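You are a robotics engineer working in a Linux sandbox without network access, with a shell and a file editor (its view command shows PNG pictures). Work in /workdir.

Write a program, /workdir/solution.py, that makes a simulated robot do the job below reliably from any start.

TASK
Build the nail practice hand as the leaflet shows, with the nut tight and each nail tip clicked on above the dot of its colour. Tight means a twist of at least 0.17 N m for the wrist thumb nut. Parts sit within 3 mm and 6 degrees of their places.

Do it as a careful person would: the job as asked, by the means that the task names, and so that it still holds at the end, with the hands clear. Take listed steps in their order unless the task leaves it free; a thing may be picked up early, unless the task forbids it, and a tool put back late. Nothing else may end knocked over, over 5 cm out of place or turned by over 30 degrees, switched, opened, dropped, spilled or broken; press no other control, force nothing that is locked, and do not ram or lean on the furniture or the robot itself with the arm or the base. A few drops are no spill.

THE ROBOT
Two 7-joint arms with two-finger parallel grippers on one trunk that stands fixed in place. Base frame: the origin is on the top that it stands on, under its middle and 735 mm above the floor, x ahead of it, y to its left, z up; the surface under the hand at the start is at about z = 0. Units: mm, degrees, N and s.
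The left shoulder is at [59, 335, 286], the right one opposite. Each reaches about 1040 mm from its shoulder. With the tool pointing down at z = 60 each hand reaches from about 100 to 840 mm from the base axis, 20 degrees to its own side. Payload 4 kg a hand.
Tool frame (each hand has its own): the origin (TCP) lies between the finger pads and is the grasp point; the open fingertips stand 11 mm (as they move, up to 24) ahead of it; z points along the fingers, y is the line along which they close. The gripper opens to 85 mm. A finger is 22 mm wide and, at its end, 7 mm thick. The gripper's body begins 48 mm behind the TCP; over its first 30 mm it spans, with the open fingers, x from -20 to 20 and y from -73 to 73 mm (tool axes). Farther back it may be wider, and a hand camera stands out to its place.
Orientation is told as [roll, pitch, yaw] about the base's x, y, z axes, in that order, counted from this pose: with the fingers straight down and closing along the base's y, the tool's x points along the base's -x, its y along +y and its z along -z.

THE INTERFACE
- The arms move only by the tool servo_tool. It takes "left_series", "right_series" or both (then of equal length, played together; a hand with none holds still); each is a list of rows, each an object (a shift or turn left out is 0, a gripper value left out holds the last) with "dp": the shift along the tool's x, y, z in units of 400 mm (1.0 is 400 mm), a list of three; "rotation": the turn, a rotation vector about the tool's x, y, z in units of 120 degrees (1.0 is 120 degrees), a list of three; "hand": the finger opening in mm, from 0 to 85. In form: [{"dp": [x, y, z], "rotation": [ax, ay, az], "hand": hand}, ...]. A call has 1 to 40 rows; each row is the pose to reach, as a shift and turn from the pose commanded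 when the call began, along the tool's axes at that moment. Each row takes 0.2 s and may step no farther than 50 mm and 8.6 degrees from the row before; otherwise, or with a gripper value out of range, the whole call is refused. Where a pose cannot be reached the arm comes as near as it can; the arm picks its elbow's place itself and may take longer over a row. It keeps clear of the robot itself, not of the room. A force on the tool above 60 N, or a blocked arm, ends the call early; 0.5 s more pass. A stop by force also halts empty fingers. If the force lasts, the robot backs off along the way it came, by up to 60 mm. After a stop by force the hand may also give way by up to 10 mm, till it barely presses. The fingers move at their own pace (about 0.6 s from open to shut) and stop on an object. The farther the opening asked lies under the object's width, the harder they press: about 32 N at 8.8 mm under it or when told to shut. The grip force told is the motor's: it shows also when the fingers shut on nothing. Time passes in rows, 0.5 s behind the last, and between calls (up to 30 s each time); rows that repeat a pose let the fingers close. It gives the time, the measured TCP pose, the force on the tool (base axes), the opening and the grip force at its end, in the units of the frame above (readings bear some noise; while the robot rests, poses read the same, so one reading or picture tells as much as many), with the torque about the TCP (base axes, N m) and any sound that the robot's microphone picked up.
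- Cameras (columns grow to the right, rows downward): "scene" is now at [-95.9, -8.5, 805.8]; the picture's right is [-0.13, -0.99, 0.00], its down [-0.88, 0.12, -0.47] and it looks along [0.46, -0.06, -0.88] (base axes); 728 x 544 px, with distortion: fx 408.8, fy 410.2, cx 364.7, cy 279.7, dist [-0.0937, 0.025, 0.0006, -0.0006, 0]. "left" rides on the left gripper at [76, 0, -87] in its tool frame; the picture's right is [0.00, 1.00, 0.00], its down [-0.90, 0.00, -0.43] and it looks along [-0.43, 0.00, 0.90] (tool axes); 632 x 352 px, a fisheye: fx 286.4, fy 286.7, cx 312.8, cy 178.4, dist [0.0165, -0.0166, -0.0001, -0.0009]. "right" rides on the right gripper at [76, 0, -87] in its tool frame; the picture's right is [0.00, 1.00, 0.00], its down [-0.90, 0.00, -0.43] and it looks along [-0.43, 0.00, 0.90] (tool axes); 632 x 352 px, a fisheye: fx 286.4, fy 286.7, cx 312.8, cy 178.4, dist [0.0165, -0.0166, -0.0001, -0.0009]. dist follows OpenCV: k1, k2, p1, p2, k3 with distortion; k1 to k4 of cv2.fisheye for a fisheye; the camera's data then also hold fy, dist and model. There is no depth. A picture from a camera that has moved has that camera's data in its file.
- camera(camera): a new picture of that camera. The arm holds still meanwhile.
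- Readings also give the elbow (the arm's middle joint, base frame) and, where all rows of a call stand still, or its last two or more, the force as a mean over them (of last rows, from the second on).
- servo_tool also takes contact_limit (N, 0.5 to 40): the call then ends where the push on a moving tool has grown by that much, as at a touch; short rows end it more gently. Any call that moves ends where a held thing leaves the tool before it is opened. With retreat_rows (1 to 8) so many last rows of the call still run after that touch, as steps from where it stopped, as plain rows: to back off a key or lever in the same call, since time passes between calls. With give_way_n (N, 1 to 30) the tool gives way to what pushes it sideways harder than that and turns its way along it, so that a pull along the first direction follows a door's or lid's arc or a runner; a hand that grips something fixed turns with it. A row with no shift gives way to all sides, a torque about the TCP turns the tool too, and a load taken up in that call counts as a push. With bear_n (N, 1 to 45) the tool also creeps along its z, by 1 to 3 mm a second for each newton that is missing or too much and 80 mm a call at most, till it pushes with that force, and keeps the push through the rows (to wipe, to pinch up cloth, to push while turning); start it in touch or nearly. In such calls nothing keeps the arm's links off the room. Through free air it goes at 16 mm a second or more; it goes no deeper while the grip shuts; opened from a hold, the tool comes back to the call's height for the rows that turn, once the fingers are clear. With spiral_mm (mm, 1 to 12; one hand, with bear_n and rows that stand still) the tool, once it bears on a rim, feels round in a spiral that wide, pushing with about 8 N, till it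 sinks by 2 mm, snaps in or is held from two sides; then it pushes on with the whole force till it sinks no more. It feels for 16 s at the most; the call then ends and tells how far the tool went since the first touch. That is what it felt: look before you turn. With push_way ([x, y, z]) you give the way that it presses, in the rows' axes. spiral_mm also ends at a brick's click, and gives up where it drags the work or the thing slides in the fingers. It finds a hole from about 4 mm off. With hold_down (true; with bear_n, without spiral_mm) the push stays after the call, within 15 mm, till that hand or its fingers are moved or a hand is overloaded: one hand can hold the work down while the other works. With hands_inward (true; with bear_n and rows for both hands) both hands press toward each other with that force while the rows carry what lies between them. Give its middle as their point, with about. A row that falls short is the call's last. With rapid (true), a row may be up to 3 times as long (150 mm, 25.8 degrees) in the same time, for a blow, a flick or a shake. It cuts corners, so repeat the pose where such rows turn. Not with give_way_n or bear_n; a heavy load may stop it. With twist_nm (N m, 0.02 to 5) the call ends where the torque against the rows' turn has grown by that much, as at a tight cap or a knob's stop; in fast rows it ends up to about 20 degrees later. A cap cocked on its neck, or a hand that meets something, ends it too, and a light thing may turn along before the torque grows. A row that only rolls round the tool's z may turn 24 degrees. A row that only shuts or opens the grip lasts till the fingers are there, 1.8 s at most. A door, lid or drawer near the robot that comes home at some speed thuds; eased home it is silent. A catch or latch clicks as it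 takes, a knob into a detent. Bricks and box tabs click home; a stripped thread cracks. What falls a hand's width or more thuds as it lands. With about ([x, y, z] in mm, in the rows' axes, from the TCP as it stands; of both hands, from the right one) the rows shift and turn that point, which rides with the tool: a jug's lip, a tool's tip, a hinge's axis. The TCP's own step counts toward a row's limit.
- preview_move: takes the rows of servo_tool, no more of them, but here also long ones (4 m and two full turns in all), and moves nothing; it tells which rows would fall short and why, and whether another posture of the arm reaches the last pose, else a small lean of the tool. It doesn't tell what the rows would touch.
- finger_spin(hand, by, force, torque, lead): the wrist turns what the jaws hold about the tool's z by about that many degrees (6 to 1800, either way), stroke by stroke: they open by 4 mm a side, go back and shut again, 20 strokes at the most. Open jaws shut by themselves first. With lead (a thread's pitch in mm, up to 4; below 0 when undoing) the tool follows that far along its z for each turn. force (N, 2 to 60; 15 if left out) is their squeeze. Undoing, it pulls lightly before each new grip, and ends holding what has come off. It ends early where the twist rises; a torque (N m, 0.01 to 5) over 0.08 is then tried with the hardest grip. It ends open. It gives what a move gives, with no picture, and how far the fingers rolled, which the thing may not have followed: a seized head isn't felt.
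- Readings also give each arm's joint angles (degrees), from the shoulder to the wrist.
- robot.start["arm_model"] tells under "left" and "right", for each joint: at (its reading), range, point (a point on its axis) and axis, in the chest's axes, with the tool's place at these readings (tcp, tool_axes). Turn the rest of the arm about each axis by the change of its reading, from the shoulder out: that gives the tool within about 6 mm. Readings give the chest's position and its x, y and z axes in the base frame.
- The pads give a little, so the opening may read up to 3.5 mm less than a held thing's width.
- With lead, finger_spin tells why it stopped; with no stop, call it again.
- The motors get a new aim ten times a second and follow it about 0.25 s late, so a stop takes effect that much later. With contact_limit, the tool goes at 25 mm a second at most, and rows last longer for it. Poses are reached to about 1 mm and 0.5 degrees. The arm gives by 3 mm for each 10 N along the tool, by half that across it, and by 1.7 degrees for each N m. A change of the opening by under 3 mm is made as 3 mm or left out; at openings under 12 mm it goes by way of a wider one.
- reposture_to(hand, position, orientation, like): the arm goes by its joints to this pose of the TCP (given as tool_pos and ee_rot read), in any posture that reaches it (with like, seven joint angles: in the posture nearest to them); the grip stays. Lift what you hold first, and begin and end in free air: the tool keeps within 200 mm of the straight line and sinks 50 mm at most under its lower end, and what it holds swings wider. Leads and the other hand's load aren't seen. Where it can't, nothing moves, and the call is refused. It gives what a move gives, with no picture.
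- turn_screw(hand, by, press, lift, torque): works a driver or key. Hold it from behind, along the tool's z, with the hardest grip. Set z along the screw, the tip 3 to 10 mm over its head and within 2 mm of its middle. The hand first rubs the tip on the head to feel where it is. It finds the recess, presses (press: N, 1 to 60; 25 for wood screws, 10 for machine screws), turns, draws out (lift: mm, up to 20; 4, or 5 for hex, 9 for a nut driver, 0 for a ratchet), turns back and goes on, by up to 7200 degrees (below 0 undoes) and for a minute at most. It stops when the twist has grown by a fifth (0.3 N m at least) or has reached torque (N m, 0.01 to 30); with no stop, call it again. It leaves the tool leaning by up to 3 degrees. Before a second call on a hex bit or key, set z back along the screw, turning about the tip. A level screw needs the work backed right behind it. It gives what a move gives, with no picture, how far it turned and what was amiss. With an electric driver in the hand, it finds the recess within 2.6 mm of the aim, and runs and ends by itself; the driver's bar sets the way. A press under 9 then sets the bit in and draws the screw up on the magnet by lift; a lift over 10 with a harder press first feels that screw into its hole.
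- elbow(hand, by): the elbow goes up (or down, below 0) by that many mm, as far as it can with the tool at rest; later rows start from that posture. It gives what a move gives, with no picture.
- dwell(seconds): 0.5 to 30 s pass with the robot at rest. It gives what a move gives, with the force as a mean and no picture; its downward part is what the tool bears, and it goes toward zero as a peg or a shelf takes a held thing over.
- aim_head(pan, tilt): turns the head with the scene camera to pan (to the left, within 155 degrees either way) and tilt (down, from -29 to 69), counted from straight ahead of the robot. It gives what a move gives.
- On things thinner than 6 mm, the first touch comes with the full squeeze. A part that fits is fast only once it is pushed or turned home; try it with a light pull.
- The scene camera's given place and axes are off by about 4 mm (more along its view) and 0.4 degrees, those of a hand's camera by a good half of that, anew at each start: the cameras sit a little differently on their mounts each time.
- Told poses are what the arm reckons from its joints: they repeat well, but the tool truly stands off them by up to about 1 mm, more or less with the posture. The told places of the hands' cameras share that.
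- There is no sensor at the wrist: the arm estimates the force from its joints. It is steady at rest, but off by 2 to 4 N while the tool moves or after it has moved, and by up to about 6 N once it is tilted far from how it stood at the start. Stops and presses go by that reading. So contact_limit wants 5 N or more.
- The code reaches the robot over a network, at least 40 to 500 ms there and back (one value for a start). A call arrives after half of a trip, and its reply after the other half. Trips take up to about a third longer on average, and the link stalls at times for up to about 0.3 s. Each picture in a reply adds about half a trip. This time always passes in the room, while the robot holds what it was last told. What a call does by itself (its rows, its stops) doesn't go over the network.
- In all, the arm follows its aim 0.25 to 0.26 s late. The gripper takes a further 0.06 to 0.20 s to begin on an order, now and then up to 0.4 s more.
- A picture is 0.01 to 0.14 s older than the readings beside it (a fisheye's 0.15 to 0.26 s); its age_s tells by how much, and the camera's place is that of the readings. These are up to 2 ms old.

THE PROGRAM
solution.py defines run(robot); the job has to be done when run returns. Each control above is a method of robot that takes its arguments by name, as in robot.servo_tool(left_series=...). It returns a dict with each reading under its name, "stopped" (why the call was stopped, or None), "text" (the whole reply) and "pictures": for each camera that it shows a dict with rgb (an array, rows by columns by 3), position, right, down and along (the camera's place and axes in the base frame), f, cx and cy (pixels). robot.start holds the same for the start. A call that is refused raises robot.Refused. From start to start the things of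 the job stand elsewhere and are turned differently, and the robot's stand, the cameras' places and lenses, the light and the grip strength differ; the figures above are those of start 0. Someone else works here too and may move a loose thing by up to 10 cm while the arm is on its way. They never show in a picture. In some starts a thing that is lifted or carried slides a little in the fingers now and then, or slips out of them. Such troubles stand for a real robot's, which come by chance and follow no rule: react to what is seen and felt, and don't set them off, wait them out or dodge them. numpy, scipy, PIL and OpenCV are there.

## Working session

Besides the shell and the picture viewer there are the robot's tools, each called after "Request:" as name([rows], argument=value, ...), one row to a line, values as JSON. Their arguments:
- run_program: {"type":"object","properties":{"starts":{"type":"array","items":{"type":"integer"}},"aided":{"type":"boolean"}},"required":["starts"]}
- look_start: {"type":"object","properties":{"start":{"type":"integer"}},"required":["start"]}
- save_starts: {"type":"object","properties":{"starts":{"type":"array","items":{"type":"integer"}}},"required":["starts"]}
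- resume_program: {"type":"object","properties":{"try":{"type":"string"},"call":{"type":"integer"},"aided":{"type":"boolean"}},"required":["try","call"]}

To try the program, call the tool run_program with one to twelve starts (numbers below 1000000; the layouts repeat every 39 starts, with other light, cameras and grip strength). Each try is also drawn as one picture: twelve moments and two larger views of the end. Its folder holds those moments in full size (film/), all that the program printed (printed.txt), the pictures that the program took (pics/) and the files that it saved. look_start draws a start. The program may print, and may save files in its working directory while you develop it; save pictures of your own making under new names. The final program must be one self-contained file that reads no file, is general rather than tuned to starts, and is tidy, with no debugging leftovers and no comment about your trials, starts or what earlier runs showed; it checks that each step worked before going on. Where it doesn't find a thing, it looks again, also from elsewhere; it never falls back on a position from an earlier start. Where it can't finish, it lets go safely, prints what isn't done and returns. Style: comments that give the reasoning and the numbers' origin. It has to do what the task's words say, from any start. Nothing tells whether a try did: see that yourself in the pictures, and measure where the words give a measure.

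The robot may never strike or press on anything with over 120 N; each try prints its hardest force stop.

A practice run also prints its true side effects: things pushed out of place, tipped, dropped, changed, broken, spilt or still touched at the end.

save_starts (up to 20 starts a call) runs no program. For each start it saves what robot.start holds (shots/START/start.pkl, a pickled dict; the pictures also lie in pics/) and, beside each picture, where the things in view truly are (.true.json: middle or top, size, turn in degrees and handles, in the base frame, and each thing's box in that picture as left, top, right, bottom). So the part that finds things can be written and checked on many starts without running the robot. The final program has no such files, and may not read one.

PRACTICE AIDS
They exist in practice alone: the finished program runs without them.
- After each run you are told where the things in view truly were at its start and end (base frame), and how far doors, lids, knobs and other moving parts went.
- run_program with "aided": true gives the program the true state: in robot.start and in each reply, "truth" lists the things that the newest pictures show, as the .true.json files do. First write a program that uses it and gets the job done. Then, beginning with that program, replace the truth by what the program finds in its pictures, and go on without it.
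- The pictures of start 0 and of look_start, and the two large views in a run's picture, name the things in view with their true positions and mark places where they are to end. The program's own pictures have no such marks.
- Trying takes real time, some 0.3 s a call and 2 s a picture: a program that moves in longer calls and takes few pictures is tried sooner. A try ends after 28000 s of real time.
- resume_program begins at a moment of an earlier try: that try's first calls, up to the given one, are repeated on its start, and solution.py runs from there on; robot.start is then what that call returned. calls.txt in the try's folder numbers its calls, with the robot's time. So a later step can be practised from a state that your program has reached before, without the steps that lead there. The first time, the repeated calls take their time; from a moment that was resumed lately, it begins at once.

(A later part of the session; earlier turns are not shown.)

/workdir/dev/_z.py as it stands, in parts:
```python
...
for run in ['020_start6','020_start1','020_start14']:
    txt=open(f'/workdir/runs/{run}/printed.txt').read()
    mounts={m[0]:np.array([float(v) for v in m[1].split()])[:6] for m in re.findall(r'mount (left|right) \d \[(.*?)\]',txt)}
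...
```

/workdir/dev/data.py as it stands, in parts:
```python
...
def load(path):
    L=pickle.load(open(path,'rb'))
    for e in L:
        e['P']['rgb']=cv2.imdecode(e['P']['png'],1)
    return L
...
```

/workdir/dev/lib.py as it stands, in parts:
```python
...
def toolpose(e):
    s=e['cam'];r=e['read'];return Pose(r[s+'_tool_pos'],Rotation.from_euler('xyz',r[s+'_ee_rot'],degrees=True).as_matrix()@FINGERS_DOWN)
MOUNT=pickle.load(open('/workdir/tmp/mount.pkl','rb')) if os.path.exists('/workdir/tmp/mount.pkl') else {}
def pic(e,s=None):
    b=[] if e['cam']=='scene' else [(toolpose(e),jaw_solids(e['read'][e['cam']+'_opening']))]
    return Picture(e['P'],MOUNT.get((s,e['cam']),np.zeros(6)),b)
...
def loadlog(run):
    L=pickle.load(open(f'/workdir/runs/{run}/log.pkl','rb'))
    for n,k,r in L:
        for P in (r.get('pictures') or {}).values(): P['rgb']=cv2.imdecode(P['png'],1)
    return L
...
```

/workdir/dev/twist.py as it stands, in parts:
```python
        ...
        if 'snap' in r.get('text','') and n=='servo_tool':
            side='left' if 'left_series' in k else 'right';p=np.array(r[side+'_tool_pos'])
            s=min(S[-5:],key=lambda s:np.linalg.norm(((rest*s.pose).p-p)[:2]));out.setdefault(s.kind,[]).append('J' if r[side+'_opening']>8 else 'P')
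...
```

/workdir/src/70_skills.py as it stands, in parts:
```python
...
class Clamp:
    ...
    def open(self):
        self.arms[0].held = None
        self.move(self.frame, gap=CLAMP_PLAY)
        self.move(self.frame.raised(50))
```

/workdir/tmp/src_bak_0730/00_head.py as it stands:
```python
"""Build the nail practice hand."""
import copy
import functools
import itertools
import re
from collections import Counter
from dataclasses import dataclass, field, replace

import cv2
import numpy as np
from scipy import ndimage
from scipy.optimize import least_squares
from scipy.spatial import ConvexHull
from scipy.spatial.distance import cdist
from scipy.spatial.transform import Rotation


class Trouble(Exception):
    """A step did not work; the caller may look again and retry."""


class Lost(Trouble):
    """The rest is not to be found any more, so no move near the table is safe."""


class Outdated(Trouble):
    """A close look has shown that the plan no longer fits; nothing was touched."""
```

View /workdir/tmp/s.png

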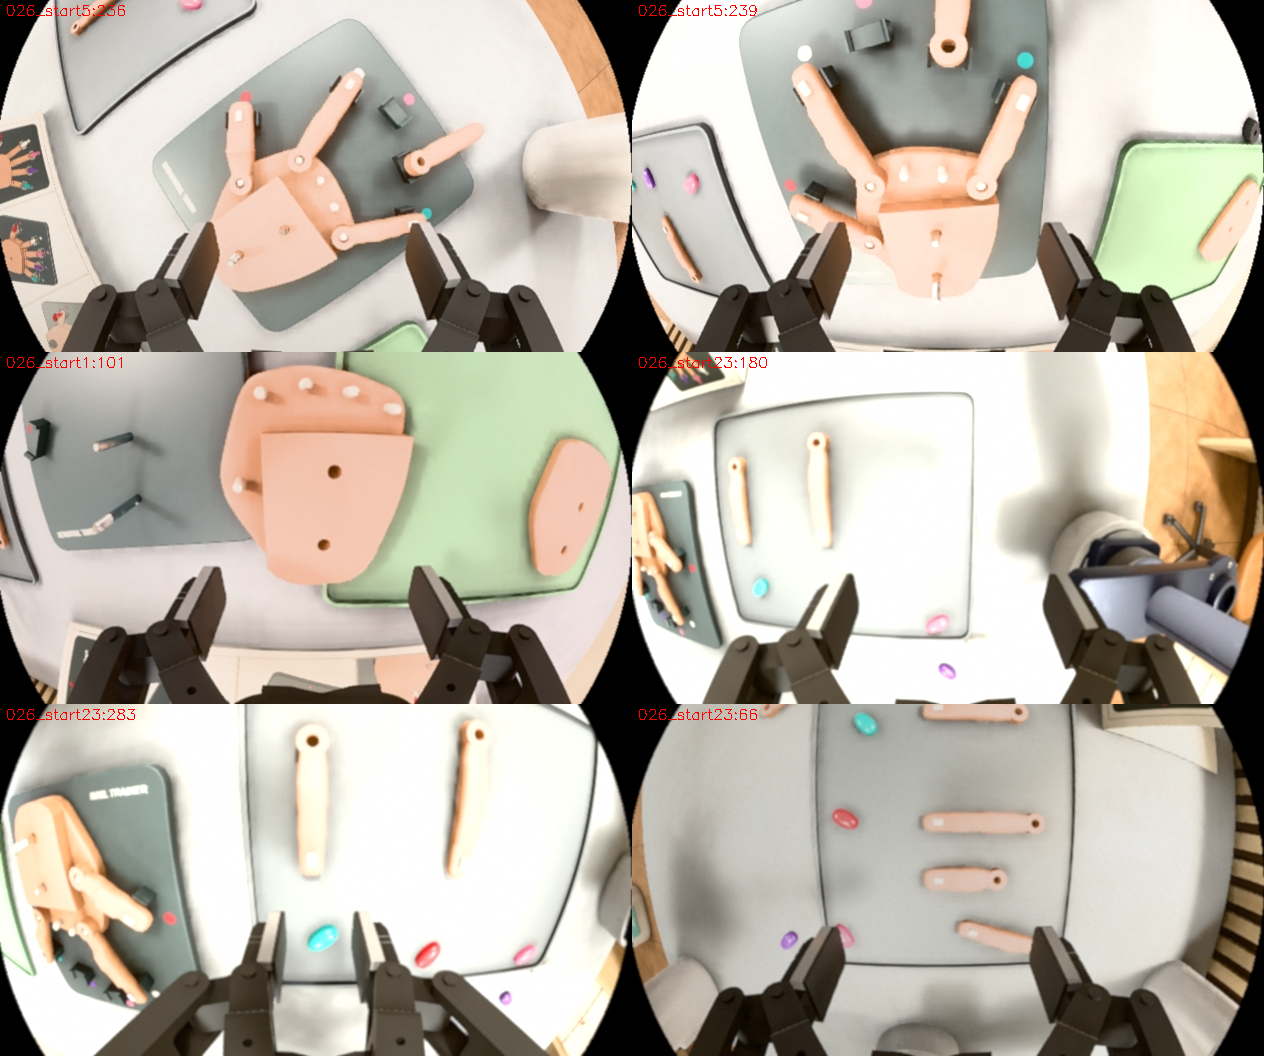

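```bash
cd /workdir; cat > dev/slips.py <<'E'
from lib import *
import re
for run in sorted(os.listdir('/workdir/runs')):
    try: txt=open(f'/workdir/runs/{run}/printed.txt').read()
    except Exception: continue
    calls=[int(c) for c in re.findall(r'\[(\d+)\] \w+ stopped[^\n]*left the tool',txt)]
    if not calls or not os.path.exists(f'/workdir/runs/{run}/log.pkl'): continue
    L=pickle.load(open(f'/workdir/runs/{run}/log.pkl','rb'))
    for c in calls:
        side='left' if 'left_series' in L[c][1] else 'right';r=L[c][2]
        what=re.findall(r'-- \w+ ([a-z ]+) \[',txt[:txt.index(f'[{c}] ')])[-1:] 
        print(run,c,what,'tcp',np.round(r[side+'_tool_pos']),'open',r[side+'_opening'],'t',r['t'],'|',r['text'].split('\n')[0][:40])
E
cd dev; python3 slips.py; cd ..; ls runs | wc -l; cat dev/helpers.py | cut -c1-250; cat src/40_arm.py | sed -n 1,200p
```

```text
014_start10 69 [] tcp [388. 563.  21.] open 67.7 t 99.0 | t: 99.0
014_start10 88 [] tcp [382. 558.  21.] open 67.7 t 119.2 | t: 119.2
015_start10 59 [] tcp [395. 570.  19.] open 74.2 t 84.2 | t: 84.2
015_start10 82 [] tcp [377. 566.  18.] open 78.1 t 107.6 | t: 107.6
015_start10 92 [] tcp [377. 567.  22.] open 62.6 t 116.7 | t: 116.7
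016_start10 60 [] tcp [313. 570.  20.] open 70.9 t 69.6 | t: 69.6
017_start10 285 [] tcp [ 241. -116.   36.] open 0.0 t 494.1 | t: 494.1
019_start10 363 ['back'] tcp [320. 491.  61.] open 60.5 t 730.0 | t: 730.0
020_start0 295 ['back'] tcp [786. -10.  42.] open 70.0 t 575.6 | t: 575.6
020_start1 129 ['finger'] tcp [314. 121.  94.] open 2.5 t 261.8 | t: 261.8
020_start1 299 ['back'] tcp [397. 465.  55.] open 70.8 t 574.5 | t: 574.5
020_start14 229 ['back'] tcp [288. 498.  58.] open 70.0 t 411.0 | t: 411.0
020_start16 256 ['back'] tcp [408. 434.  56.] open 65.9 t 575.0 | t: 575.0
020_start2 80 ['palm'] tcp [765. -81.  78.] open 56.2 t 175.9 | t: 175.9
020_start2 278 ['back'] tcp [889. -58.  36.] open 65.9 t 557.8 | t: 557.8
020_start2 326 ['back'] tcp [763. -57.  63.] open 70.6 t 740.2 | t: 740.2
020_start2 344 ['back'] tcp [780. -38.  60.] open 69.8 t 785.1 | t: 785.1
020_start2 532 ['white tip'] tcp [ 610. -121.   96.] open 0.0 t 1285.7 | t: 1285.7
020_start3 257 ['back'] tcp [777. -52.  56.] open 70.4 t 509.8 | t: 509.8
020_start5 257 ['back'] tcp [329. 478.  51.] open 70.7 t 534.6 | t: 534.6
020_start8 236 ['long finger'] tcp [416.  57.  95.] open 2.4 t 436.4 | t: 436.4
021_start11 281 ['back'] tcp [341. 482.  47.] open 70.4 t 547.3 | t: 547.3
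021_start12 217 ['back'] tcp [369. 585.  33.] open 66.9 t 401.1 | t: 401.1
021_start12 222 ['back'] tcp [344. 483.  55.] open 70.5 t 412.1 | t: 412.1
021_start18 579 ['purple tip'] tcp [174. -21.  69.] open 0.0 t 1283.3 | t: 1283.3
021_start18 807 ['purple tip'] tcp [192. -42.  69.] open 0.0 t 1704.5 | t: 1704.5
021_start7 244 ['back'] tcp [380. 546.  33.] open 66.1 t 452.1 | t: 452.1
021_start7 259 ['back'] tcp [377. 466.  54.] open 70.8 t 477.2 | t: 477.2
021_start9 229 ['back'] tcp [377. 558.  33.] open 66.2 t 461.6 | t: 461.6
021_start9 243 ['back'] tcp [364. 533.  33.] open 65.1 t 488.5 | t: 488.5
021_start9 257 ['back'] tcp [358. 532.  32.] open 70.3 t 514.9 | t: 514.9
021_start9 271 ['back'] tcp [352. 508.  31.] open 72.2 t 542.5 | t: 542.5
021_start9 285 ['back'] tcp [348. 503.  32.] open 68.5 t 568.5 | t: 568.5
021_start9 286 ['back'] tcp [347. 503.  35.] open 70.3 t 569.4 | t: 569.4
026_start0 270 ['back'] tcp [788. -11.  35.] open 66.8 t 462.2 | t: 462.2
026_start1 85 ['palm'] tcp [372. 318.  96.] open 60.5 t 170.2 | t: 170.2
026_start2 300 ['back'] tcp [771. -11.  63.] open 71.0 t 554.0 | t: 554.0
026_start2 330 ['back'] tcp [771.  -8.  63.] open 71.4 t 616.0 | t: 616.0
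026_start20 260 ['back'] tcp [400. 562.  32.] open 70.0 t 469.7 | t: 469.7
026_start20 264 ['back'] tcp [390. 473.  56.] open 70.0 t 478.4 | t: 478.4
026_start23 1138 ['purple tip'] tcp [415. 109.  92.] open 0.0 t 2375.4 | t: 2375.4
026_start5 228 ['finger'] tcp [194. 240. 102.] open 2.8 t 446.3 | t: 446.3
66
def show(p): return f'{p.p.round(1)} yaw {p.yaw:.1f} tilt {p.tilt:.1f}'
def tru(kind,near):
    c=[t for t in REC.truth or [] if KIND.get(t['name'],t['name'])==kind]
    if not c: return ''
    t=min(c,key=lambda t:np.linalg.norm(np.array(t['centre'])-near));return f"T{[int(v) for v in t['centre'][:2]]} z{t['foot_top_z'][0]:.0f} yaw {t['yaw']:.0f} tilt {t['tilt']}"
# --------------------------------------------------------------------------
# The arms: reach, clearance and moves
# --------------------------------------------------------------------------
SIDES = {"left": 1, "right": -1}
SHOULDER = np.array([60.0, 330.0, 285.7])  # the left one; these lengths are those of arm_model
UPPER_ARM, FOREARM, WRIST_TO_TCP = 420.8, 314.3, 309.5
JOINT_RANGE = np.array([175, 126, 175, 145, 175, 117, 175])
# Shoulder to wrist: the elbow's stops allow 243 to 735 mm; the rest is room for corrections.
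NEAREST, FARTHEST = 256.0, 724.0
SWIVELS = np.arange(-45.0, 61.0, 7.5)  # of the elbow round the shoulder-wrist line, outward from on top
CAMERA_ON_TOOL = np.array([76.0, 0.0, -87.0])
JAW_WIDTH, JAW_THICK, WIDE_OPEN = 22.0, 7.0, 85.0
SIDE_LIMIT = 790.0  # no part of an arm goes farther sideways: a wall may stand at the table's end
FURNITURE_TOP = 330.0  # a counter beside the table, with what stands on it
PARK_HEIGHT = 430.0
SWEEP_STEP = np.array([36.0, 4.0, 36.0, 7.0, 7.0, 7.0])  # about one row's worth of each number of `to_sweep`


def fingertip_reach(opening):
    """How far the fingertips stand ahead of the TCP (measured by touching the table)."""
    return np.interp(opening, [0, 15, 25, 40, 60, 74, 85], [24.0, 24.0, 23.6, 22.3, 18.5, 14.6, 10.6])


@functools.cache
def jaw_points(opening):
    """Points all over the lower parts of both jaws."""
    tip = fingertip_reach(opening)
    return np.array([(x, side * (opening / 2 + depth * (JAW_THICK + 0.15 * up + 0.8 * max(up - 39, 0))), tip - up)
                     for x in np.linspace(-JAW_WIDTH / 2, JAW_WIDTH / 2, 7) for side in (1, -1)
                     for depth in (0, 0.5, 1) for up in (0, 4, 9, 15, 22, 30, 39, 48, 57)])


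def gripper_balls(opening):
    """Balls (x, y, z, radius) that cover the two jaws behind their pads, the gripper, its cameras and the wrist."""
    y = opening / 2 + 10
    return np.array([(0, y, -15, 17), (0, -y, -15, 17), (0, 50, -58, 25), (0, -50, -58, 25),
                     (0, 46, -90, 24), (0, -46, -90, 24), (0, 0, -100, 42), (-38, 0, -140, 26),
                     (82, 0, -105, 27), (65, 25, -155, 35), (65, -25, -155, 35),
                     (0, 0, -170, 50), (0, 0, -235, 50), (0, 0, -300, 52)], float)


def shoulder_of(side):
    return SHOULDER * (1, SIDES[side], 1)


def wrist_of(tool):
    return tool.p - WRIST_TO_TCP * tool.R[:, 2]


def spin_of(side, tool):
    """How far the hand's camera is turned from pointing away from the shoulder; mostly the last joint's doing."""
    return wrap(tool.yaw + 180 - bearing(wrist_of(tool) - shoulder_of(side)))


def balls_gap(first, second):
    return (cdist(first[:, :3], second[:, :3]) - first[:, 3:] - second[:, 3]).min()


def best_posture(side, tool):
    """(discomfort, joint angles, elbow) of the easiest posture for a tool pose, or None.

    The links' small sideways offsets are left out, which is good to a degree or two.
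    """
    sign, shoulder, wrist = SIDES[side], shoulder_of(side), wrist_of(tool)
    span = np.linalg.norm(wrist - shoulder)
    if not NEAREST <= span <= FARTHEST:
        return None
    axis = (wrist - shoulder) / span
    along = (UPPER_ARM ** 2 - FOREARM ** 2 + span ** 2) / (2 * span)
    # An upper arm that passes the vertical leaves the shoulder's joints half a turn round.
    outward = np.degrees(np.arccos(axis[2]) - np.arccos(along / UPPER_ARM))
    if outward < 4:
        return None
    top = UP - axis[2] * axis
    top /= np.linalg.norm(top) + 1e-9
    swivel = np.radians(SWIVELS)[:, None]
    elbows = shoulder + along * axis + np.sqrt(UPPER_ARM ** 2 - along ** 2) * (
        np.cos(swivel) * top + np.sin(swivel) * sign * np.cross(top, axis))
    # Each pair of joints points the next link; the later links are then told in that link's axes.
    links = np.stack([elbows - shoulder, wrist - elbows, np.tile(tool.R[:, 2], (len(elbows), 1)),
                      np.tile(-tool.R[:, 0], (len(elbows), 1))])
    joints = []
    for k in range(3):
        x, y, z = links[..., 0], links[..., 1], links[..., 2]
        swing, bend = np.arctan2(y[k], x[k]), np.arctan2(np.hypot(x[k], y[k]), z[k])
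        if k == 2:  # a nearly straight wrist bends the other way rather than swing half round
            other_way = (np.abs(swing) > np.pi / 2) & (bend < np.radians(45))
            swing, bend = np.where(other_way, swing - np.sign(swing) * np.pi, swing), np.where(other_way, -bend, bend)
        x, y = np.cos(swing) * x + np.sin(swing) * y, np.cos(swing) * y - np.sin(swing) * x
        links = np.stack([np.cos(bend) * x - np.sin(bend) * z, y, np.cos(bend) * z + np.sin(bend) * x], -1)
        joints += [swing * (sign if k else -sign), bend]
    joints.append(sign * np.arctan2(links[3, :, 1], links[3, :, 0]))
    joints = np.degrees(joints).T
    room = JOINT_RANGE - np.abs(joints)
    cost = (np.abs(SWIVELS - 12) / 15 + np.maximum(25 - room[:, [0, 2, 4, 6]], 0).sum(1) / 5
            + np.maximum(10 - room[:, 5], 0) / 2 + np.maximum(15 - np.abs(joints[:, 5]), 0) / 8)
    cost[room[:, [0, 1, 2, 4, 5, 6]].min(1) < 4] = np.inf
    cost[np.abs(sign * joints[:, 6] + spin_of(side, tool)) > 180] = np.inf  # wound up by more than half a turn
    k = np.argmin(cost)
    if np.isinf(cost[k]):
        return None
    return cost[k] + (max(span - 690, 0) + max(290 - span, 0)) / 10 + max(14 - outward, 0) / 4, joints[k], elbows[k]


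def to_sweep(side, tool, joints):
    """A pose as the wrist's radius, bearing and height round the shoulder, and the hand's roll, pitch and spin.

    Straight lines in these numbers keep the wrist within reach, and the last joint off its stops:
    it can't turn right round, so it tells which whole turn the spin is counted in.
    """
    wrist = wrist_of(tool) - shoulder_of(side)
    roll, pitch, yaw = Rotation.from_matrix(tool.R @ FINGERS_DOWN).as_euler("xyz", degrees=True)
    spin = -SIDES[side] * joints[6]
    spin += wrap(yaw + 180 - bearing(wrist) - spin)
    return np.array([np.hypot(*wrist[:2]), bearing(wrist), wrist[2], roll, pitch, spin])


def from_sweep(side, place):
    radius, direction, height, roll, pitch, spin = place
    axes = Rotation.from_euler("xyz", (roll, pitch, direction + spin - 180), degrees=True).as_matrix() @ FINGERS_DOWN
    return Pose(shoulder_of(side) + radius * toward(direction) + height * UP + WRIST_TO_TCP * axes[:, 2], axes)


def connect(first, last, is_free):
    """Places from the first to the last with free legs between them, or None.

    Where the straight way is blocked, paths grow at random from both ends till two of them meet.
    """
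    chance, paths = np.random.default_rng(0), ([[first]], [[last]])
    head, tail = [first], [last]
    for k in range(1500):
        if is_free(head[-1], tail[0]):
            places = head + tail
            for place in places[1:-1]:  # cut the corners that can be cut
                at = next(i for i, each in enumerate(places) if each is place)
                if is_free(places[at - 1], places[at + 1]):
                    del places[at]
            return places
        own, others = paths[k % 2], paths[1 - k % 2]
        path = own[chance.integers(len(own))]
        place = path[-1] + SWEEP_STEP * (chance.normal(0, (2, 2, 2, 0.3, 1.5, 4)) + (0, 0, 1, 0, 0, 0))
        if is_free(path[-1], place) if own is paths[0] else is_free(place, path[-1]):
            own.append(path + [place])
            nearest = min(others, key=lambda other: np.linalg.norm((other[-1] - place) / SWEEP_STEP))
            head, tail = (own[-1], nearest[::-1]) if own is paths[0] else (nearest, own[-1][::-1])
    return None


class Arm:
    """One arm.

    Rows count from the commanded pose, which is never told, and each move ends some 0.25 mm off it
    at random. So `aim` keeps a reckoning of it that leans on the readings only bit by bit.
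    """

    def __init__(self, cell, side):
        self.cell, self.robot, self.side = cell, cell.robot, side
        self.aim = self.pose
        self.mount = np.zeros(6)  # the hand camera's true place and turn against the told ones
        self.held, self.grip = None, 0.0
        self.setbacks = []  # tool axes with which something has gone wrong, so that a retry prefers others
        # High and out to its own side, it is clear of the other arm and of the head's view.
        place = shoulder_of(side) + 450 * toward(30 * SIDES[side])
        self.parking = tool_pose((*place[:2], PARK_HEIGHT), -60 * SIDES[side])
        self.parked_bulk = self.bulk(self.parking, best_posture(side, self.parking)[2], WIDE_OPEN)

    def reading(self, name):
        return np.array(self.cell.readings[f"{self.side}_{name}"], float)

    @property
    def pose(self):
        turn = Rotation.from_euler("xyz", self.reading("ee_rot"), degrees=True).as_matrix()
        return Pose(self.reading("tool_pos"), turn @ FINGERS_DOWN)

    @property
    def force(self):
        return self.reading("contact_force")

    @property
    def opening(self):
        return float(self.reading("opening"))

    def bulk(self, tool, elbow, opening):
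        """Balls (x, y, z, radius) that cover the hand and then the arm's two long links."""
        hand, wrist, shoulder = gripper_balls(opening), wrist_of(tool), shoulder_of(self.side)
        links = [wrist + (elbow - wrist) * k / 4 for k in (1, 2, 3, 4)]
        links += [elbow + (shoulder - elbow) * k / 5 for k in (1, 2, 3)]
        return np.c_[np.vstack([tool.out(hand[:, :3]), links]), np.r_[hand[:, 3], [60.0] * 3, [72.0] * 4]]

    def discomfort(self, tool, opening=WIDE_OPEN, margin=8.0, beside=None):
        """How awkward a pose is; infinite where it is out of reach, or too near a thing or the other arm.

        That arm is taken to be parked, unless `beside` gives its bulk.
        """
        posture = best_posture(self.side, tool)
        if posture is None:
            return np.inf
        balls, shoulder = self.bulk(tool, posture[2], opening), shoulder_of(self.side)
        hand, body = balls[:-7], balls[2:]
        gap = min((self.cell.distance_to_room(balls[:, :3], self.side) - balls[:, 3]).min(),
```

```bash
cd /workdir; cat src/50_cell.py src/60_grips.py src/65_plan.py
```

```text
# --------------------------------------------------------------------------
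# What is known about the table
# --------------------------------------------------------------------------
class Cell:
    def __init__(self, robot):
        self.robot, self.readings = robot, robot.start
        self.arms = [Arm(self, side) for side in SIDES]
        self.leaflet = self.rest = self.bounds = None
        self.trays, self.loose, self.stock_taken = [], [], False
        self.seats, self.built = [], []
        self.mirages = []  # sightings that a close look or the jaws have not borne out
        self.last_seen = {}  # where each kind of part went missing
        self.taken_from = None  # where the part in hand was lying
        self.snaps = 0
        self.upset = False  # something has gone wrong, so things may not be where they were

    def call(self, name, **arguments):
        try:
            self.readings = getattr(self.robot, name)(**arguments)
        except self.robot.Refused as refusal:
            raise Trouble(f"{name} was refused: {refusal}") from None
        self.snaps += bool(re.search("heard:.*snap", self.readings["text"]))
        return self.readings

    def forget(self, part, mirage=False):
        self.loose.remove(part)
        self.last_seen[part.kind] = part.pose.p
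        self.mirages += [part] * mirage

    def wanted(self):
        """How many parts of each kind are still to go on."""
        return Counter(KIT) - Counter(seat.kind for seat in self.built)

    def other_than(self, arm):
        return self.arms[arm is self.arms[0]]

    def things(self, but=None):
        """(pose, solids) of all that lies on the table."""
        things = [(tray.pose, SHAPES["rim"]) for tray in self.trays]
        things += [(part.pose, SHAPES[part.kind]) for part in self.loose if part is not but]
        things += [(self.rest * part.pose, SHAPES[part.kind]) for part in self.built if part is not but]
        return things if but == "rest" else things + [(self.rest, SHAPES["rest"])]

    def ground(self, point):
        if outside(self.rest, REST_SIZE, point) < 0:
            return REST_TOP
        return TRAY_FLOOR if any(outside(tray.pose, TRAY_SIZE, point) < 0 for tray in self.trays) else 0.0

    def mark_bounds(self):
        """Furniture stands round the table. The room near the kit and the shoulders is known to be free."""
        slabs = [self.rest] + [tray.pose for tray in self.trays]
        corners = [pose.out(prism(oblong(0, 0, *TRAY_SIZE)[::5], 0, 0)) for pose in slabs]
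        spots = [circle(*p, 220, 8) for p in np.vstack(corners + [part.pose.p for part in self.loose])]
        spots += [circle(*shoulder_of(side), 90, 8) for side in SIDES]
        self.bounds = ConvexHull(np.vstack(spots)[:, :2]).equations

    def beyond_bounds(self, points):
        return (points[..., :2] @ self.bounds[:, :2].T + self.bounds[:, 2]).max(-1)

    def distance_to_room(self, points, side):
        """For the arm's bulk: table, walls, the head's mast, the other arm's post, leaflet and furniture."""
        distances = [points[:, 2] + 8, SIDE_LIMIT - np.abs(points[:, 1]), post_distance(points, (0, 0), 53, 62),
                     box_distance(points, (-60, -28, 60), (79, 28, 114)),
                     box_distance(points, (-150, -25, 100), (15, 25, 900)),
                     post_distance(points, shoulder_of(side)[:2] * (1, -1), 70, 400)]
        if self.leaflet is not None:
            distances.append(SHAPES["leaflet"][0].distance(self.leaflet.into(points)))
        if self.bounds is not None:
            distances.append(np.maximum(-self.beyond_bounds(points), points[:, 2] - FURNITURE_TOP))
        return np.min(distances, 0)

    def distance_to_work(self, points):
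        """From the room that the finished hand and its nut take up."""
        if self.rest is None:
            return np.full(len(points), np.inf)
        palm, stud = (self.rest * PALM_ON_REST).out([(0, 0, 0), (*PIN_HOLES[1], 0)])[:, :2]
        return np.minimum(post_distance(points, palm, 60, REST_TOP + BLOCK_TOP + BACK_TOP),
                          post_distance(points, stud, 13, STUD_TOP + 3))

    def passing_height(self, point):
        """Jaws and load travel at least so high: over the loose parts, and near the rest over its stud."""
        away = 0 if self.rest is None else outside(self.rest, REST_SIZE, point)
        return 6 + np.interp(away, [80, 160], [STUD_TOP, TRAY_FLOOR + PEG_TOP])

    def gap(self, points, but=None):
        """The least distance of the points from anything on the table, up to 10 mm."""
        least = 10.0
        for pose, solids in self.things(but):
            local = pose.into(points)
            low, high = local.min(0) - least, local.max(0) + least
            for solid in solids:
                if solid.planes is not None and (solid.low < high).all() and (solid.high > low).all():
                    least = min(least, solid.distance(local).min())
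        return least

    def photo(self, arm):
        data = self.robot.camera(camera=arm.side)["pictures"][arm.side]
        blinds = [(each.pose, jaw_solids(each.opening)) for each in self.arms]
        blinds += [(self.leaflet, SHAPES["leaflet"]), (flat(0, 0, 0), SHAPES["robot"])]
        return Picture(data, arm.mount, blinds + ([(arm.pose * arm.held.pose, SHAPES[arm.held.kind])] if arm.held else []))

    def two_views(self, arm, hover, points, opening=None):
        """Pictures from straight above the points and then from `hover`: together they also tell heights."""
        heading, middle = toward(heading_and_lean(hover)[0]), points.mean(0)
        over = middle + heading * max(((points - middle) @ heading).max() - 18, 0)  # the picture ends soon on that side
        pictures = []
        for share, lift in itertools.product((1.0, 0.5), (0, 35)):
            above = hover.shifted(share * (over - hover.out(CAMERA_ON_TOOL)) * (1, 1, 0)).raised(lift)
            above = above.raised(max(self.passing_height(above.p) - arm.lowest(above, opening or arm.opening), 0))
            if np.isfinite(arm.discomfort(above, opening or arm.opening)) and self.reach(arm, above, opening):
                pictures.append(self.photo(arm))
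                break
        self.go(arm, hover, opening)
        return pictures + [self.photo(arm)]

    def masked(self, pictures, point, but):
        """The pictures without what the things round the point hide."""
        near = [(pose, solids) for pose, solids in self.things(but) if np.linalg.norm(pose.p - point) < 260]
        return [picture.behind(near) for picture in pictures]

    def measure(self, pictures, part, guess, spread, reach, **options):
        return fit(self.masked(pictures, guess.p, part), SHAPES[part.kind], guess, spread, reach, **options)

    def reach(self, arm, tool, opening=None):
        """Travel, with the other arm out of the way. Gives whether the arm got there."""
        self.other_than(arm).park()
        for _ in range(2):
            if arm.is_twisted:
                arm.park()
            arrived = arm.travel(tool, opening)
            if not arm.is_twisted:
                break
        return arrived

    def go(self, arm, tool, opening=None):
        if not self.reach(arm, tool, opening):
            arm.setbacks.append(tool.R)
            raise Trouble(f"the {arm.side} arm finds no way to {tool.p.round()}")

    def viewpoint(self, arm, point, distance, headings):
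        """(cost, tool pose) that shows the point from as straight above as the arm manages."""
        best = np.inf, None
        for heading, slant, off_tool in itertools.product(headings, (0, 15, -15, 30, 45, 55), (12, 25)):
            # The line of sight slants out from the vertical, and lies `off_tool` degrees off the tool's z.
            tool = tool_pose((0, 0, 0), heading, slant + off_tool)
            sight = np.sin(np.radians(slant)) * toward(heading) - np.cos(np.radians(slant)) * UP
            tool = tool.shifted(point - distance * sight - tool.out(CAMERA_ON_TOOL))
            cost = abs(slant) / 5 + abs(wrap(heading - heading_and_lean(arm.aim)[0])) / 120
            if cost < best[0] and arm.lowest(tool, WIDE_OPEN) > self.passing_height(tool.p) + 10:
                best = min(best, (cost + arm.discomfort(tool), tool), key=lambda pair: pair[0])
        return best

    def look_at(self, point, distance):
        """A picture of the point by the arm that gets there more easily; None if neither does."""
        views = [(arm, *self.viewpoint(arm, point, distance, range(0, 360, 30))) for arm in self.arms]
        arm, _, tool = min(views, key=lambda view: view[1] + np.linalg.norm(view[0].pose.p - point) / 250)
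        return self.photo(arm) if tool and self.reach(arm, tool, WIDE_OPEN) else None

    def check_rest(self, pictures):
        """Measure the rest. A view that shows little of it only confirms its place."""
        pictures = self.masked(pictures, self.rest.p, "rest")
        found = fit(pictures, SHAPES["rest"], self.rest, level_spread(3, 1.0, 1.5), reach=5)
        if found.match < 0.75:
            found = best_of([found, fit_near(pictures, SHAPES["rest"], self.rest)])
        print("  rest", show(found.pose), f"{found.match:.2f} {found.seen:.2f}", tru("practice hand rest", self.rest.p))  # DEV
        if found.match < 0.5:
            raise Trouble("the rest is not where it was")
        if found.match > 0.75 or differ(found.pose, self.rest, 5, 2):
            self.rest = levelled(found.pose, 0)
        return found

    def confirm_rest(self, pictures):
        """The rest's pose as these pictures have it, provided that the plans made for it still hold."""
        before, found = self.rest, self.check_rest(pictures)
        if differ(self.rest, before, 12, 5):
            raise Trouble("the rest has been moved")
        return found.pose


# --------------------------------------------------------------------------
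# Ways to hold the parts: pinched, pressed from above to slide them, or clamped between both hands
# --------------------------------------------------------------------------
@dataclass(eq=False)
class Hold:
    arm: Arm
    tool: Pose  # in the part's frame
    width: float  # between the jaws
    cost: float
    mounts: bool = True  # else it is good only for setting the part down elsewhere


@dataclass
class Pinch:
    spot: tuple  # between the jaws, in the part's frame
    across: float  # direction in which the jaws close
    width: float
    low: float  # the jaws touch from this height over the part's underside ...
    high: float  # ... up to this one
    lean: float  # the most that the tool may lean
    cost: float = 0.0

    def tool(self, heading, lean):
        """The tool in the part's frame, with the touching piece of the pads centred on the spot."""
        tool = tool_pose((0, 0, 0), self.across + heading, lean)
        pad = tool.out([(x, 0, fingertip_reach(self.width) - z) for x in range(-11, 12, 2) for z in range(0, 30, 2)])
        rise = self.low - pad[:, 2].min()
        middle = pad[pad[:, 2] + rise <= self.high].mean(0)
        return tool.shifted((self.spot[0] - middle[0], self.spot[1] - middle[1], rise))


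def waist_of(kind):
    """Where a finger is highest and has room for the jaws: between the palm and the cradle."""
    return 0.0, ring_of(kind)[1] - 0.45 * FINGER_SIZES[kind][0]


# The higher pinches clear a tray's rim. The back has none: it is wider than the jaws open,
# and they squeeze it out where it tapers.
PINCHES = {
    "palm": [Pinch((-10.4, -16.0), 0, 75.5, LEDGE + 2, BLOCK_TOP, 30)],  # the block, in front of the thumb's peg
    "back": [],
    "nut": [Pinch((0, 0), across, 24.5, low, 14.0, 60, low - 3) for across in range(0, 180, 30) for low in (3.0, 6.5)],
    **{kind: [Pinch(waist_of(kind), 0, width, 3.0, 13.0, 40), Pinch(waist_of(kind), 0, width, 6.5, 13.0, 20, 4)]
       for kind, (_, width) in FINGER_SIZES.items()},
    **{kind: [Pinch((0, 1.0), 0, 14.3, 0.7, 5.0, 40)] for kind in TIPS},
}
# Spot on the top, opening of the jaws (wide apart they also turn the part), most lean.
PRESSES = {
    "palm": ((-8, 14, BLOCK_TOP), 56.0, 60), "back": ((0, -3, BACK_TOP), 70.0, 60), "nut": ((0, 0, 14.0), 0.0, 60),
    **{kind: ((*waist_of(kind), 16.0), 0.0, 40) for kind in FINGER_SIZES},
    **{kind: ((0, 0, 8.0), 0.0, 40) for kind in TIPS},
}
# Direction, and offset from the middle, of the lines along which the back has opposite sides within 10 degrees.
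CLAMP_LINES = [(0, 0), (170, 0), (160, 0), (110, -3), (100, 0), (90, 3), (80, 6), (70, 8), (60, 12)]
CLAMP_OPENING, CLAMP_PLAY = 16.0, 7.0
# (lean toward the back, roll along its edge): with more, a jaw's corner would ride over the 12 mm edge.
CLAMP_SLANTS = [(lean, side * roll) for lean, rolls in ((0, (8, 14, 20)), (5, (14,)), (10, (8,)), (15, (4,)))
                for roll in rolls for side in (1, -1)] + [(0, 0), (10, 0), (20, 0)]
LEANS = (0, 10, -10, 20, -20, 30, -30, 40, 50, 58)


def pinches(cell, kind):
    """The nut is spun about the tool's own axis, and a tip pushed straight home: a leaning hold won't mount them."""
    most = 0 if kind == "nut" else 20 if kind in TIPS else 90
    return [Hold(arm, pinch.tool(heading, lean), pinch.width, pinch.cost + abs(lean) / 5, abs(lean) <= most)
            for pinch in PINCHES[kind] for heading in (90, -90) for lean in LEANS if abs(lean) <= pinch.lean
            for arm in cell.arms]


def turning_pinches(cell):
    """Holds on a tip that lies on its dome, leaning as far as the gripper's bulk allows."""
    pinch = replace(PINCHES[TIPS[0]][0], high=8.0)
    return [Hold(arm, pinch.tool(heading, 65), pinch.width, 0.0) for heading in (90, -90) for arm in cell.arms]


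def presses(cell, kind):
    spot, opening, most = PRESSES[kind]
    holds = []
    for heading, lean in itertools.product(range(0, 360, 15), [lean for lean in LEANS if abs(lean) <= most]):
        tool = tool_pose((0, 0, 0), heading, lean)
        jaws = tool.out(jaw_points(opening))
        touch = jaws[jaws[:, 2] < jaws[:, 2].min() + 0.1].mean(0)
        holds += [Hold(arm, tool.shifted(spot - touch), opening, abs(lean) / 5) for arm in cell.arms]
    return holds


def clamps(arm, direction, offset):
    """Holds on one edge of the back: both jaws of a hand touch it with their sides, like a V block."""
    sides, out = ConvexHull(HAND_OUTLINE).equations, toward(direction)
    ahead = sides[sides[:, :2] @ out[:2] > 1e-6]
    starts = [(0, -3, 0) + (offset + way * (CLAMP_OPENING + JAW_THICK) / 2) * toward(direction + 90) for way in (-1, 1)]
    ends = np.array([p - out * np.max((ahead[:, :2] @ p[:2] + ahead[:, 2]) / (ahead[:, :2] @ out[:2])) for p in starts])
    normal, holds = bearing(ends[1] - ends[0]) - 90, []
    for (lean, roll), camera_in in itertools.product(CLAMP_SLANTS, (True, False)):
        tool = tool_pose((0, 0, 0), normal + 180, lean) if camera_in else tool_pose((0, 0, 0), normal, -lean)
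        tool = tool.nudged(np.r_[0, 0, 0, roll * toward(normal)])
        jaws = tool.out(jaw_points(CLAMP_OPENING))
        touch = tool.out((-JAW_WIDTH / 2 * (-1) ** camera_in, 0, fingertip_reach(CLAMP_OPENING)))
        shift = (ends.mean(0) - touch) * (1, 1, 0) + (1.0 - jaws[:, 2].min()) * UP
        holds.append(Hold(arm, tool.shifted(shift), CLAMP_OPENING, lean / 10 + abs(roll) / 4, camera_in))
    return holds


def jaw_gap(cell, part, tool, width, play):
    """Between other things and the jaws, from `play` wider than their hold to closed on it."""
    return cell.gap(tool.out(np.vstack([jaw_points(min(width + play, WIDE_OPEN)), jaw_points(width)])), but=part)


def usable(cell, part, pose, holds, play=6.0, margin=1.0):
    """The holds that an arm can take or leave with the part at this pose, easiest first."""
    found = []
    for hold in holds:
        tool, opening = pose * hold.tool, min(hold.width + 2 * play, WIDE_OPEN)
        cost = hold.arm.discomfort(tool, opening)
        if np.isfinite(cost):
            cost = max(cost, hold.arm.discomfort(tool.raised(45), opening))
        if np.isfinite(cost) and jaw_gap(cell, part, tool, hold.width, play) > margin:
            found.append(replace(hold, cost=hold.cost + cost))
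    return sorted(found, key=lambda hold: hold.cost)


# --------------------------------------------------------------------------
# Planning: how a part gets to its seat, and where it has to lie first if it can't go straight there
# --------------------------------------------------------------------------
CARRY_HEIGHT = STUD_TOP + 8  # of a part's underside over the rest
SPARE = 4.0  # more margin asked of a place that a part is moved to, since it won't get there exactly


@dataclass
class Move:
    how: str  # "mount", "carry" or "slide"
    part: Part
    holds: list
    goal: Pose = None


def effort(start, goal):
    """Of moving a part about, in the units of an arm's discomfort."""
    return np.linalg.norm(goal.p - start.p) / 30 + abs(wrap(goal.yaw - start.yaw)) / 20


def cheapest(start, poses, cost_of, enough=12):
    """The best of the `enough` nearest poses that have a finite cost, or None."""
    costs = ((effort(start, pose) + cost_of(pose), pose) for pose in sorted(poses, key=lambda p: effort(start, p)))
    found = itertools.islice((pair for pair in costs if np.isfinite(pair[0])), enough)
    return min(found, key=lambda pair: pair[0], default=(np.inf, None))[1]


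def carry_poses(start, seat):
    """Of the back, from where it lies to over its seat."""
    lifted, over = (pose.raised(CARRY_HEIGHT - pose.p[2]) for pose in (start, seat))
    return [lifted] + between(lifted, over, 40.0)


def clamp_pairs(cell, part, seat):
    """(lead, mate) for all the ways that both hands fit round the back on its seat. The lead's camera is over it."""
    balls, pairs = gripper_balls(CLAMP_OPENING), []
    for (direction, offset), arms in itertools.product(CLAMP_LINES, (cell.arms, cell.arms[::-1])):
        ends = clamps(arms[0], direction, offset), clamps(arms[1], direction + 180, -offset)
        ends = [[(hold, np.c_[hold.tool.out(balls[:, :3]), balls[:, 3]])
                 for hold in usable(cell, part, seat.raised(6), holds, play=0)] for holds in ends]
        pairs += [(a, b) if a.mounts else (b, a) for (a, a_balls), (b, b_balls) in itertools.product(*ends)
                  if (a.mounts or b.mounts) and balls_gap(a_balls, b_balls) > 8]
    return pairs


def both_reach(pose, lead, mate):
    tool = pose * mate.tool
    if np.isinf(mate.arm.discomfort(tool, mate.width)):
        return False
    beside = mate.arm.bulk(tool, best_posture(mate.arm.side, tool)[2], mate.width)
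    return np.isfinite(lead.arm.discomfort(pose * lead.tool, lead.width, beside=beside))


class Errand:
    """The ways to bring one loose part to its seat (a pose in the rest's frame)."""

    def __init__(self, cell, part, seat):
        self.cell, self.part, self.seat, self.outline = cell, part, cell.rest * seat, footprint(part.kind)
        self.pinches = pinches(cell, part.kind)
        self.mounting = usable(cell, part, self.seat, [hold for hold in self.pinches if hold.mounts], margin=0.3)
        if part.overturned:  # then it has to be turned over first, and not to reach its seat
            self.mounting = turning_pinches(cell)
        self.pairs = clamp_pairs(cell, part, self.seat) if part.kind == "back" else []
        self.wrists = np.array([[wrist_of(hold.tool) for hold in pair] for pair in self.pairs])
        self.shoulders = np.array([[shoulder_of(hold.arm.side) for hold in pair] for pair in self.pairs])
        self.pair_costs = np.array([lead.cost + mate.cost for lead, mate in self.pairs])

    def next_move(self, margin):
        """What to do next, with the jaws `margin` clear of other things; None if there is no way."""
        holds = self.direct(self.part.pose, margin)[1]
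        if holds:
            return Move("mount", self.part, holds)
        return self.stopover(margin) or self.slide(margin + SPARE) or self.slide(margin + 1)

    def direct(self, pose, margin):
        """(cost, holds) for taking the part from this pose straight to its seat."""
        if self.pairs:
            return self.two_handed(pose, margin)
        holds = usable(self.cell, self.part, pose, self.mounting, margin=margin)[:1]
        return (holds[0].cost if holds else np.inf), holds

    def two_handed(self, pose, margin):
        spans = np.linalg.norm(pose.out(self.wrists) - self.shoulders, axis=-1).max(1)
        costs = np.where(spans < FARTHEST - 2 * margin, self.pair_costs + np.maximum(spans - 680, 0) / 6, np.inf)
        fits = functools.cache(lambda hold: usable(self.cell, self.part, pose, [hold], 0, margin + 3))
        ready = (k for k in np.argsort(costs)[:np.isfinite(costs).sum()] if all(map(fits, self.pairs[k])))
        for k in itertools.islice(ready, 40):
            if all(both_reach(step, *self.pairs[k]) for step in [pose, self.seat] + carry_poses(pose, self.seat)):
                return costs[k], list(self.pairs[k])
        return np.inf, []

    def room(self, pose):
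        return self.cell.gap(pose.out(self.outline), but=self.part)

    def stopover(self, margin, away_from=None):
        """Set the part down in a tray so that it can go straight on from there."""
        cell, part = self.cell, self.part
        holds = usable(cell, part, part.pose, self.pinches, margin=margin)[:8]

        def holds_at(pose):
            return usable(cell, part, pose, holds, play=12, margin=margin + SPARE)

        def cost_of(pose):
            found = self.room(pose) > 6 and holds_at(pose)
            return found[0].cost + self.direct(pose, margin + SPARE)[0] if found else np.inf

        spots = [tray.pose * flat(x, y, TRAY_FLOOR, yaw) for tray in cell.trays
                 for x in range(-90, 91, 30) for y in range(-75, 76, 30) for yaw in range(0, 360, 30)]
        spots = [spot for spot in spots if away_from is None or np.linalg.norm(spot.p - away_from) > 280]
        goal = holds and cheapest(part.pose, spots, cost_of, enough=40)
        return Move("carry", part, holds_at(goal)[:1], goal) if goal else None

    def slide(self, margin):
        """Slide the part in a straight line toward the nearest pose that it can be taken from."""
        cell, part, start, large = self.cell, self.part, self.part.pose, self.part.kind in LARGE
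        least = min(self.room(start) - 0.5, 3.0)

        def cost_of(pose):
            if cell.ground(pose.p) != cell.ground(start.p) or self.room(pose) < 3:
                return np.inf
            if large:
                cost = self.direct(pose, margin)[0]
            else:  # a stopover can follow
                cost = min((hold.cost for hold in usable(cell, part, pose, self.pinches, 10, margin)), default=np.inf)
            free = np.isfinite(cost) and all(self.room(step) > least for step in between(start, pose, 8.0, 6.0))
            return cost if free else np.inf

        shifts, turns = (range(-208, 209, 13), range(-150, 151, 15)) if large else (range(-60, 61, 6), [0])
        goal = cheapest(start, [start.nudged(np.array([x, y, 0, 0, 0, turn]))
                                for x in shifts for y in shifts for turn in turns if x or y or turn], cost_of)
        if goal is None:
            return None
        # No one press may reach all the way; then take the one that gets farthest.
        holds, move = usable(cell, part, start, presses(cell, part.kind), play=0, margin=0.5), None
        steps = between(start, goal, 10.0, 5.0)
        for step in steps:
            holds = [replace(hold, cost=hold.cost + cost / len(steps)) for hold in holds
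                     if np.isfinite(cost := hold.arm.discomfort(step * hold.tool, hold.width))]
            if holds:
                move = Move("slide", part, [min(holds, key=lambda hold: hold.cost)], step)
        return move
```

```bash
cd /workdir; sed -n 200,345p src/40_arm.py; grep -nE "^def |^class |^    def |^[A-Z_]+ =" src/10_geometry.py; sed -n '/^def levelled/,/^$/p;/^def differ/,/^$/p;/^def tool_pose/,/^$/p' src/10_geometry.py; cat src/00_head.py
```

```text
        gap = min((self.cell.distance_to_room(balls[:, :3], self.side) - balls[:, 3]).min(),
                  (self.cell.distance_to_work(body[:, :3]) - body[:, 3]).min(),
                  (post_distance(hand[:, :3], shoulder[:2], 52.0, shoulder[2] + 50) - hand[:, 3]).min(),
                  balls_gap(balls, self.cell.other_than(self).parked_bulk if beside is None else beside))
        if gap < margin:
            return np.inf
        return posture[0] + max(30 - gap, 0) / 10 + 6 * sum(np.abs(tool.R - axes).max() < 0.1 for axes in self.setbacks)

    def rows(self, poses, opening=None):
        steps = [self.aim.inverse() * pose for pose in poses]
        return [{"dp": list(step.p / 400.0), **({} if opening is None else {"hand": float(opening)}),
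                 "rotation": list(Rotation.from_matrix(step.R).as_rotvec(degrees=True) / 120.0)} for step in steps]

    def follow(self, poses, opening=None, pressing=False, **options):
        """Go through the poses, one row each. Gives the reason for a stop, or None."""
        stopped = self.cell.call("servo_tool", **{f"{self.side}_series": self.rows(poses, opening)}, **options)["stopped"]
        off = poses[-1].step_to(self.pose)
        if stopped:
            self.aim = self.pose
        elif pressing:  # the arm gives way, so the reading says nothing of the aim
            self.aim = poses[-1]
        else:
            fell_short = np.linalg.norm(off[:3]) > 2.5 or np.linalg.norm(off[3:]) > 1.5
            self.aim = poses[-1].nudged(off if fell_short else 0.35 * off)
        if self.held and (self.opening < self.grip - 3 or "left the tool" in (stopped or "")):
            kind, self.held = self.held.kind, None
            self.cell.last_seen[kind] = self.pose.p
            raise Trouble(f"the {kind} has slipped out of the jaws")
        return stopped

    def line(self, goal, step=40.0, rest=0, **options):
        """A straight move in rows of at most `step` mm and 7 degrees, then `rest` rows of standing still."""
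        return self.follow(between(self.aim, goal, step, most=40 - rest) + [goal] * rest, **options)

    def command(self, name, **arguments):
        """Any other control that moves this arm."""
        reply = self.cell.call(name, hand=self.side, **arguments)
        self.aim = self.pose
        return reply

    def set_jaws(self, opening):
        if abs(self.opening - opening) > 1.5:
            self.follow([self.aim] * 3, opening=opening, pressing=True)

    def lowest(self, tool, *openings):
        """Height of the lowest point of the jaws and of what they hold."""
        points = [jaw_points(opening) for opening in openings]
        points += [self.held.pose.out(points_of(self.held.kind))] if self.held else []
        return tool.out(np.vstack(points))[:, 2].min()

    def route(self, goal, opening):
        """Rows that lead to the goal clear of everything; None if there are none."""
        start, posture, other = self.aim, best_posture(self.side, goal), self.cell.other_than(self)
        if posture is None:
            return None
        beside = None if other.is_parked else other.bulk(other.pose, other.reading("elbow"), other.opening)

        def leg(first, last):
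            if abs(last[5]) > max(abs(first[5]), 185):
                return None
            poses = []
            for place in np.linspace(first, last, int(np.linalg.norm((last - first) / SWEEP_STEP)) + 2):
                pose = from_sweep(self.side, place)
                pose = pose.raised(max(self.cell.passing_height(pose.p) - self.lowest(pose, opening, self.opening), 0))
                # The ends may be tight, but in between there is room for the arm's cutting of corners.
                margin = min(3 + 0.15 * min(np.linalg.norm(pose.p - end.p) for end in (start, goal)), 20)
                if poses and np.isinf(self.discomfort(pose, opening, margin, beside)):
                    return None
                poses.append(pose)
            return poses

        places = connect(to_sweep(self.side, start, self.reading("joint angles")), to_sweep(self.side, goal, posture[1]), leg)
        if places is None:
            return None
        corners = [start, *itertools.chain(*(leg(a, b) for a, b in zip(places, places[1:]))), goal]
        return [row for a, b in zip(corners, corners[1:]) for row in between(a, b, 42.0, 8.0)]

    def travel(self, goal, opening=None):
        """Go anywhere. Gives whether the arm got there."""
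        rows = self.route(goal, self.opening if opening is None else opening)
        if rows is None: print("NO ROUTE", self.side, self.pose.p, heading_and_lean(self.pose), goal.p, heading_and_lean(goal))  # DEV
        if rows is None:
            return False
        while rows:  # in pieces, so that neither the hand nor the elbow strays far from the route
            count = next((max(k, 4) for k, row in enumerate(rows[:16]) if self.is_stretched(row)), 16)
            piece, rows = rows[:count], rows[count:]
            stopped = self.follow(piece, opening=opening)
            if stopped:
                raise Trouble(f"the {self.side} arm was stopped on its way: {stopped}")
            if np.linalg.norm(self.pose.p - piece[-1].p) > 15:
                print("STRAYED", self.side, self.pose.p, piece[-1].p, self.reading("joint angles"))  # DEV
                return False
            self.raise_elbow()
        self.line(goal, rest=1)
        off = self.pose.step_to(goal)
        return np.linalg.norm(off[:3]) < 5 and np.linalg.norm(off[3:]) < 3

    def is_stretched(self, tool):
        """Reaching so far, the elbow lies low over the leaflet, and it swings most as the hand turns."""
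        wrist = wrist_of(tool)
        return np.linalg.norm(wrist - shoulder_of(self.side)) > 620 and wrist[2] < 520

    @property
    def is_twisted(self):
        """A wrist that passes near the straight may end bent the other way, and then its joints soon run out."""
        return self.reading("joint angles")[5] < -45

    def raise_elbow(self):
        """The elbow drifts round the shoulder-wrist line as the hand turns; bring it back on top."""
        shoulder = shoulder_of(self.side)
        axis = wrist_of(self.pose) - shoulder
        axis /= np.linalg.norm(axis)
        out = self.reading("elbow") - shoulder
        out -= (out @ axis) * axis
        highest = np.linalg.norm(out) * np.hypot(axis[0], axis[1])
        swivel, sag = (30, 10) if self.is_stretched(self.pose) else (50, 40)
        if out[2] < np.cos(np.radians(swivel)) * highest and highest - out[2] > sag:
            print("elbow", self.side, self.reading("joint angles"))  # DEV
            self.command("elbow", by=0.97 * highest - out[2])
            print("  ->", self.reading("joint angles"))  # DEV

    @property
    def is_parked(self):
        return np.linalg.norm(self.pose.p - self.parking.p) < 20

    def park(self):
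        """Stand aside, with the joints unwound."""
        if not self.is_parked and not any(self.travel(self.parking) for _ in range(2)):
            self.line(self.pose.raised(max(PARK_HEIGHT - self.pose.p[2], 0)))
        joints = best_posture(self.side, self.parking)[1]
        angles = Rotation.from_matrix(self.parking.R @ FINGERS_DOWN).as_euler("xyz", degrees=True)
        for _ in range(3):  # the robot's own search for a way doesn't always succeed
            unwound = self.is_parked and np.abs(self.reading("joint angles") - joints).max() < 120
            # A move by the joints isn't checked against the room and may dip by 50 mm, so only up high.
            if unwound or self.pose.p[2] < FURNITURE_TOP + 50:
                break
            print("REPOSTURE", self.side, self.pose.p, self.reading("joint angles"))  # DEV
            with contextlib.suppress(Trouble):
                self.command("reposture_to", position=list(self.parking.p), orientation=list(angles), like=list(joints))
        if not self.is_parked:
            raise Trouble(f"the {self.side} arm finds no way out")
4:UP = np.array([0.0, 0.0, 1.0])
5:FINGERS_DOWN = np.diag([-1.0, 1.0, -1.0])  # tool axes at orientation [0, 0, 0]
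8:def wrap(angle):
12:def toward(angle):
17:def bearing(v):
21:def turn_z(angle):
26:def turn_y(angle):
31:class Pose:
34:    def __init__(self, p, R):
37:    def __mul__(self, other):
40:    def inverse(self):
43:    def out(self, points):
47:    def into(self, points):
50:    def shifted(self, shift):
53:    def raised(self, height):
56:    def nudged(self, step):
60:    def step_to(self, other):
64:    def yaw(self):
69:    def tilt(self):
73:def between(start, goal, step, turn=7.0, most=1000):
80:def flat(x, y, z, yaw=0.0):
85:HALF_TURN = flat(0, 0, 0, 180)
88:def levelled(pose, z=None):
92:def differ(first, second, shift, turn):
97:def tool_pose(p, heading, lean=0.0):
105:def heading_and_lean(tool):
109:def box_distance(points, low, high):
115:def outside(pose, size, points):
120:def post_distance(points, centre, radius, height):
def levelled(pose, z=None):
    return flat(*pose.p[:2], pose.p[2] if z is None else z, pose.yaw)

def differ(first, second, shift, turn):
    """Whether two poses differ by more than so many millimetres or degrees, seen from above."""
    return np.linalg.norm((first.p - second.p)[:2]) > shift or abs(wrap(first.yaw - second.yaw)) > turn

def tool_pose(p, heading, lean=0.0):
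    """The tool with its camera on the side `heading`, pointing `lean` degrees out to that side.

"""Build the nail practice hand."""
import contextlib
import copy
import functools
import itertools
import re
from collections import Counter
from dataclasses import dataclass, field, replace

import cv2
import numpy as np
from scipy import ndimage
from scipy.optimize import least_squares
from scipy.spatial import ConvexHull
from scipy.spatial.distance import cdist
from scipy.spatial.transform import Rotation


class Trouble(Exception):
    """A step did not work; the caller may look again and retry."""


class Lost(Trouble):
    """The rest is not to be found any more, so no move near the table is safe."""


class Outdated(Trouble):
    """A close look has shown that the plan no longer fits; nothing was touched."""
```

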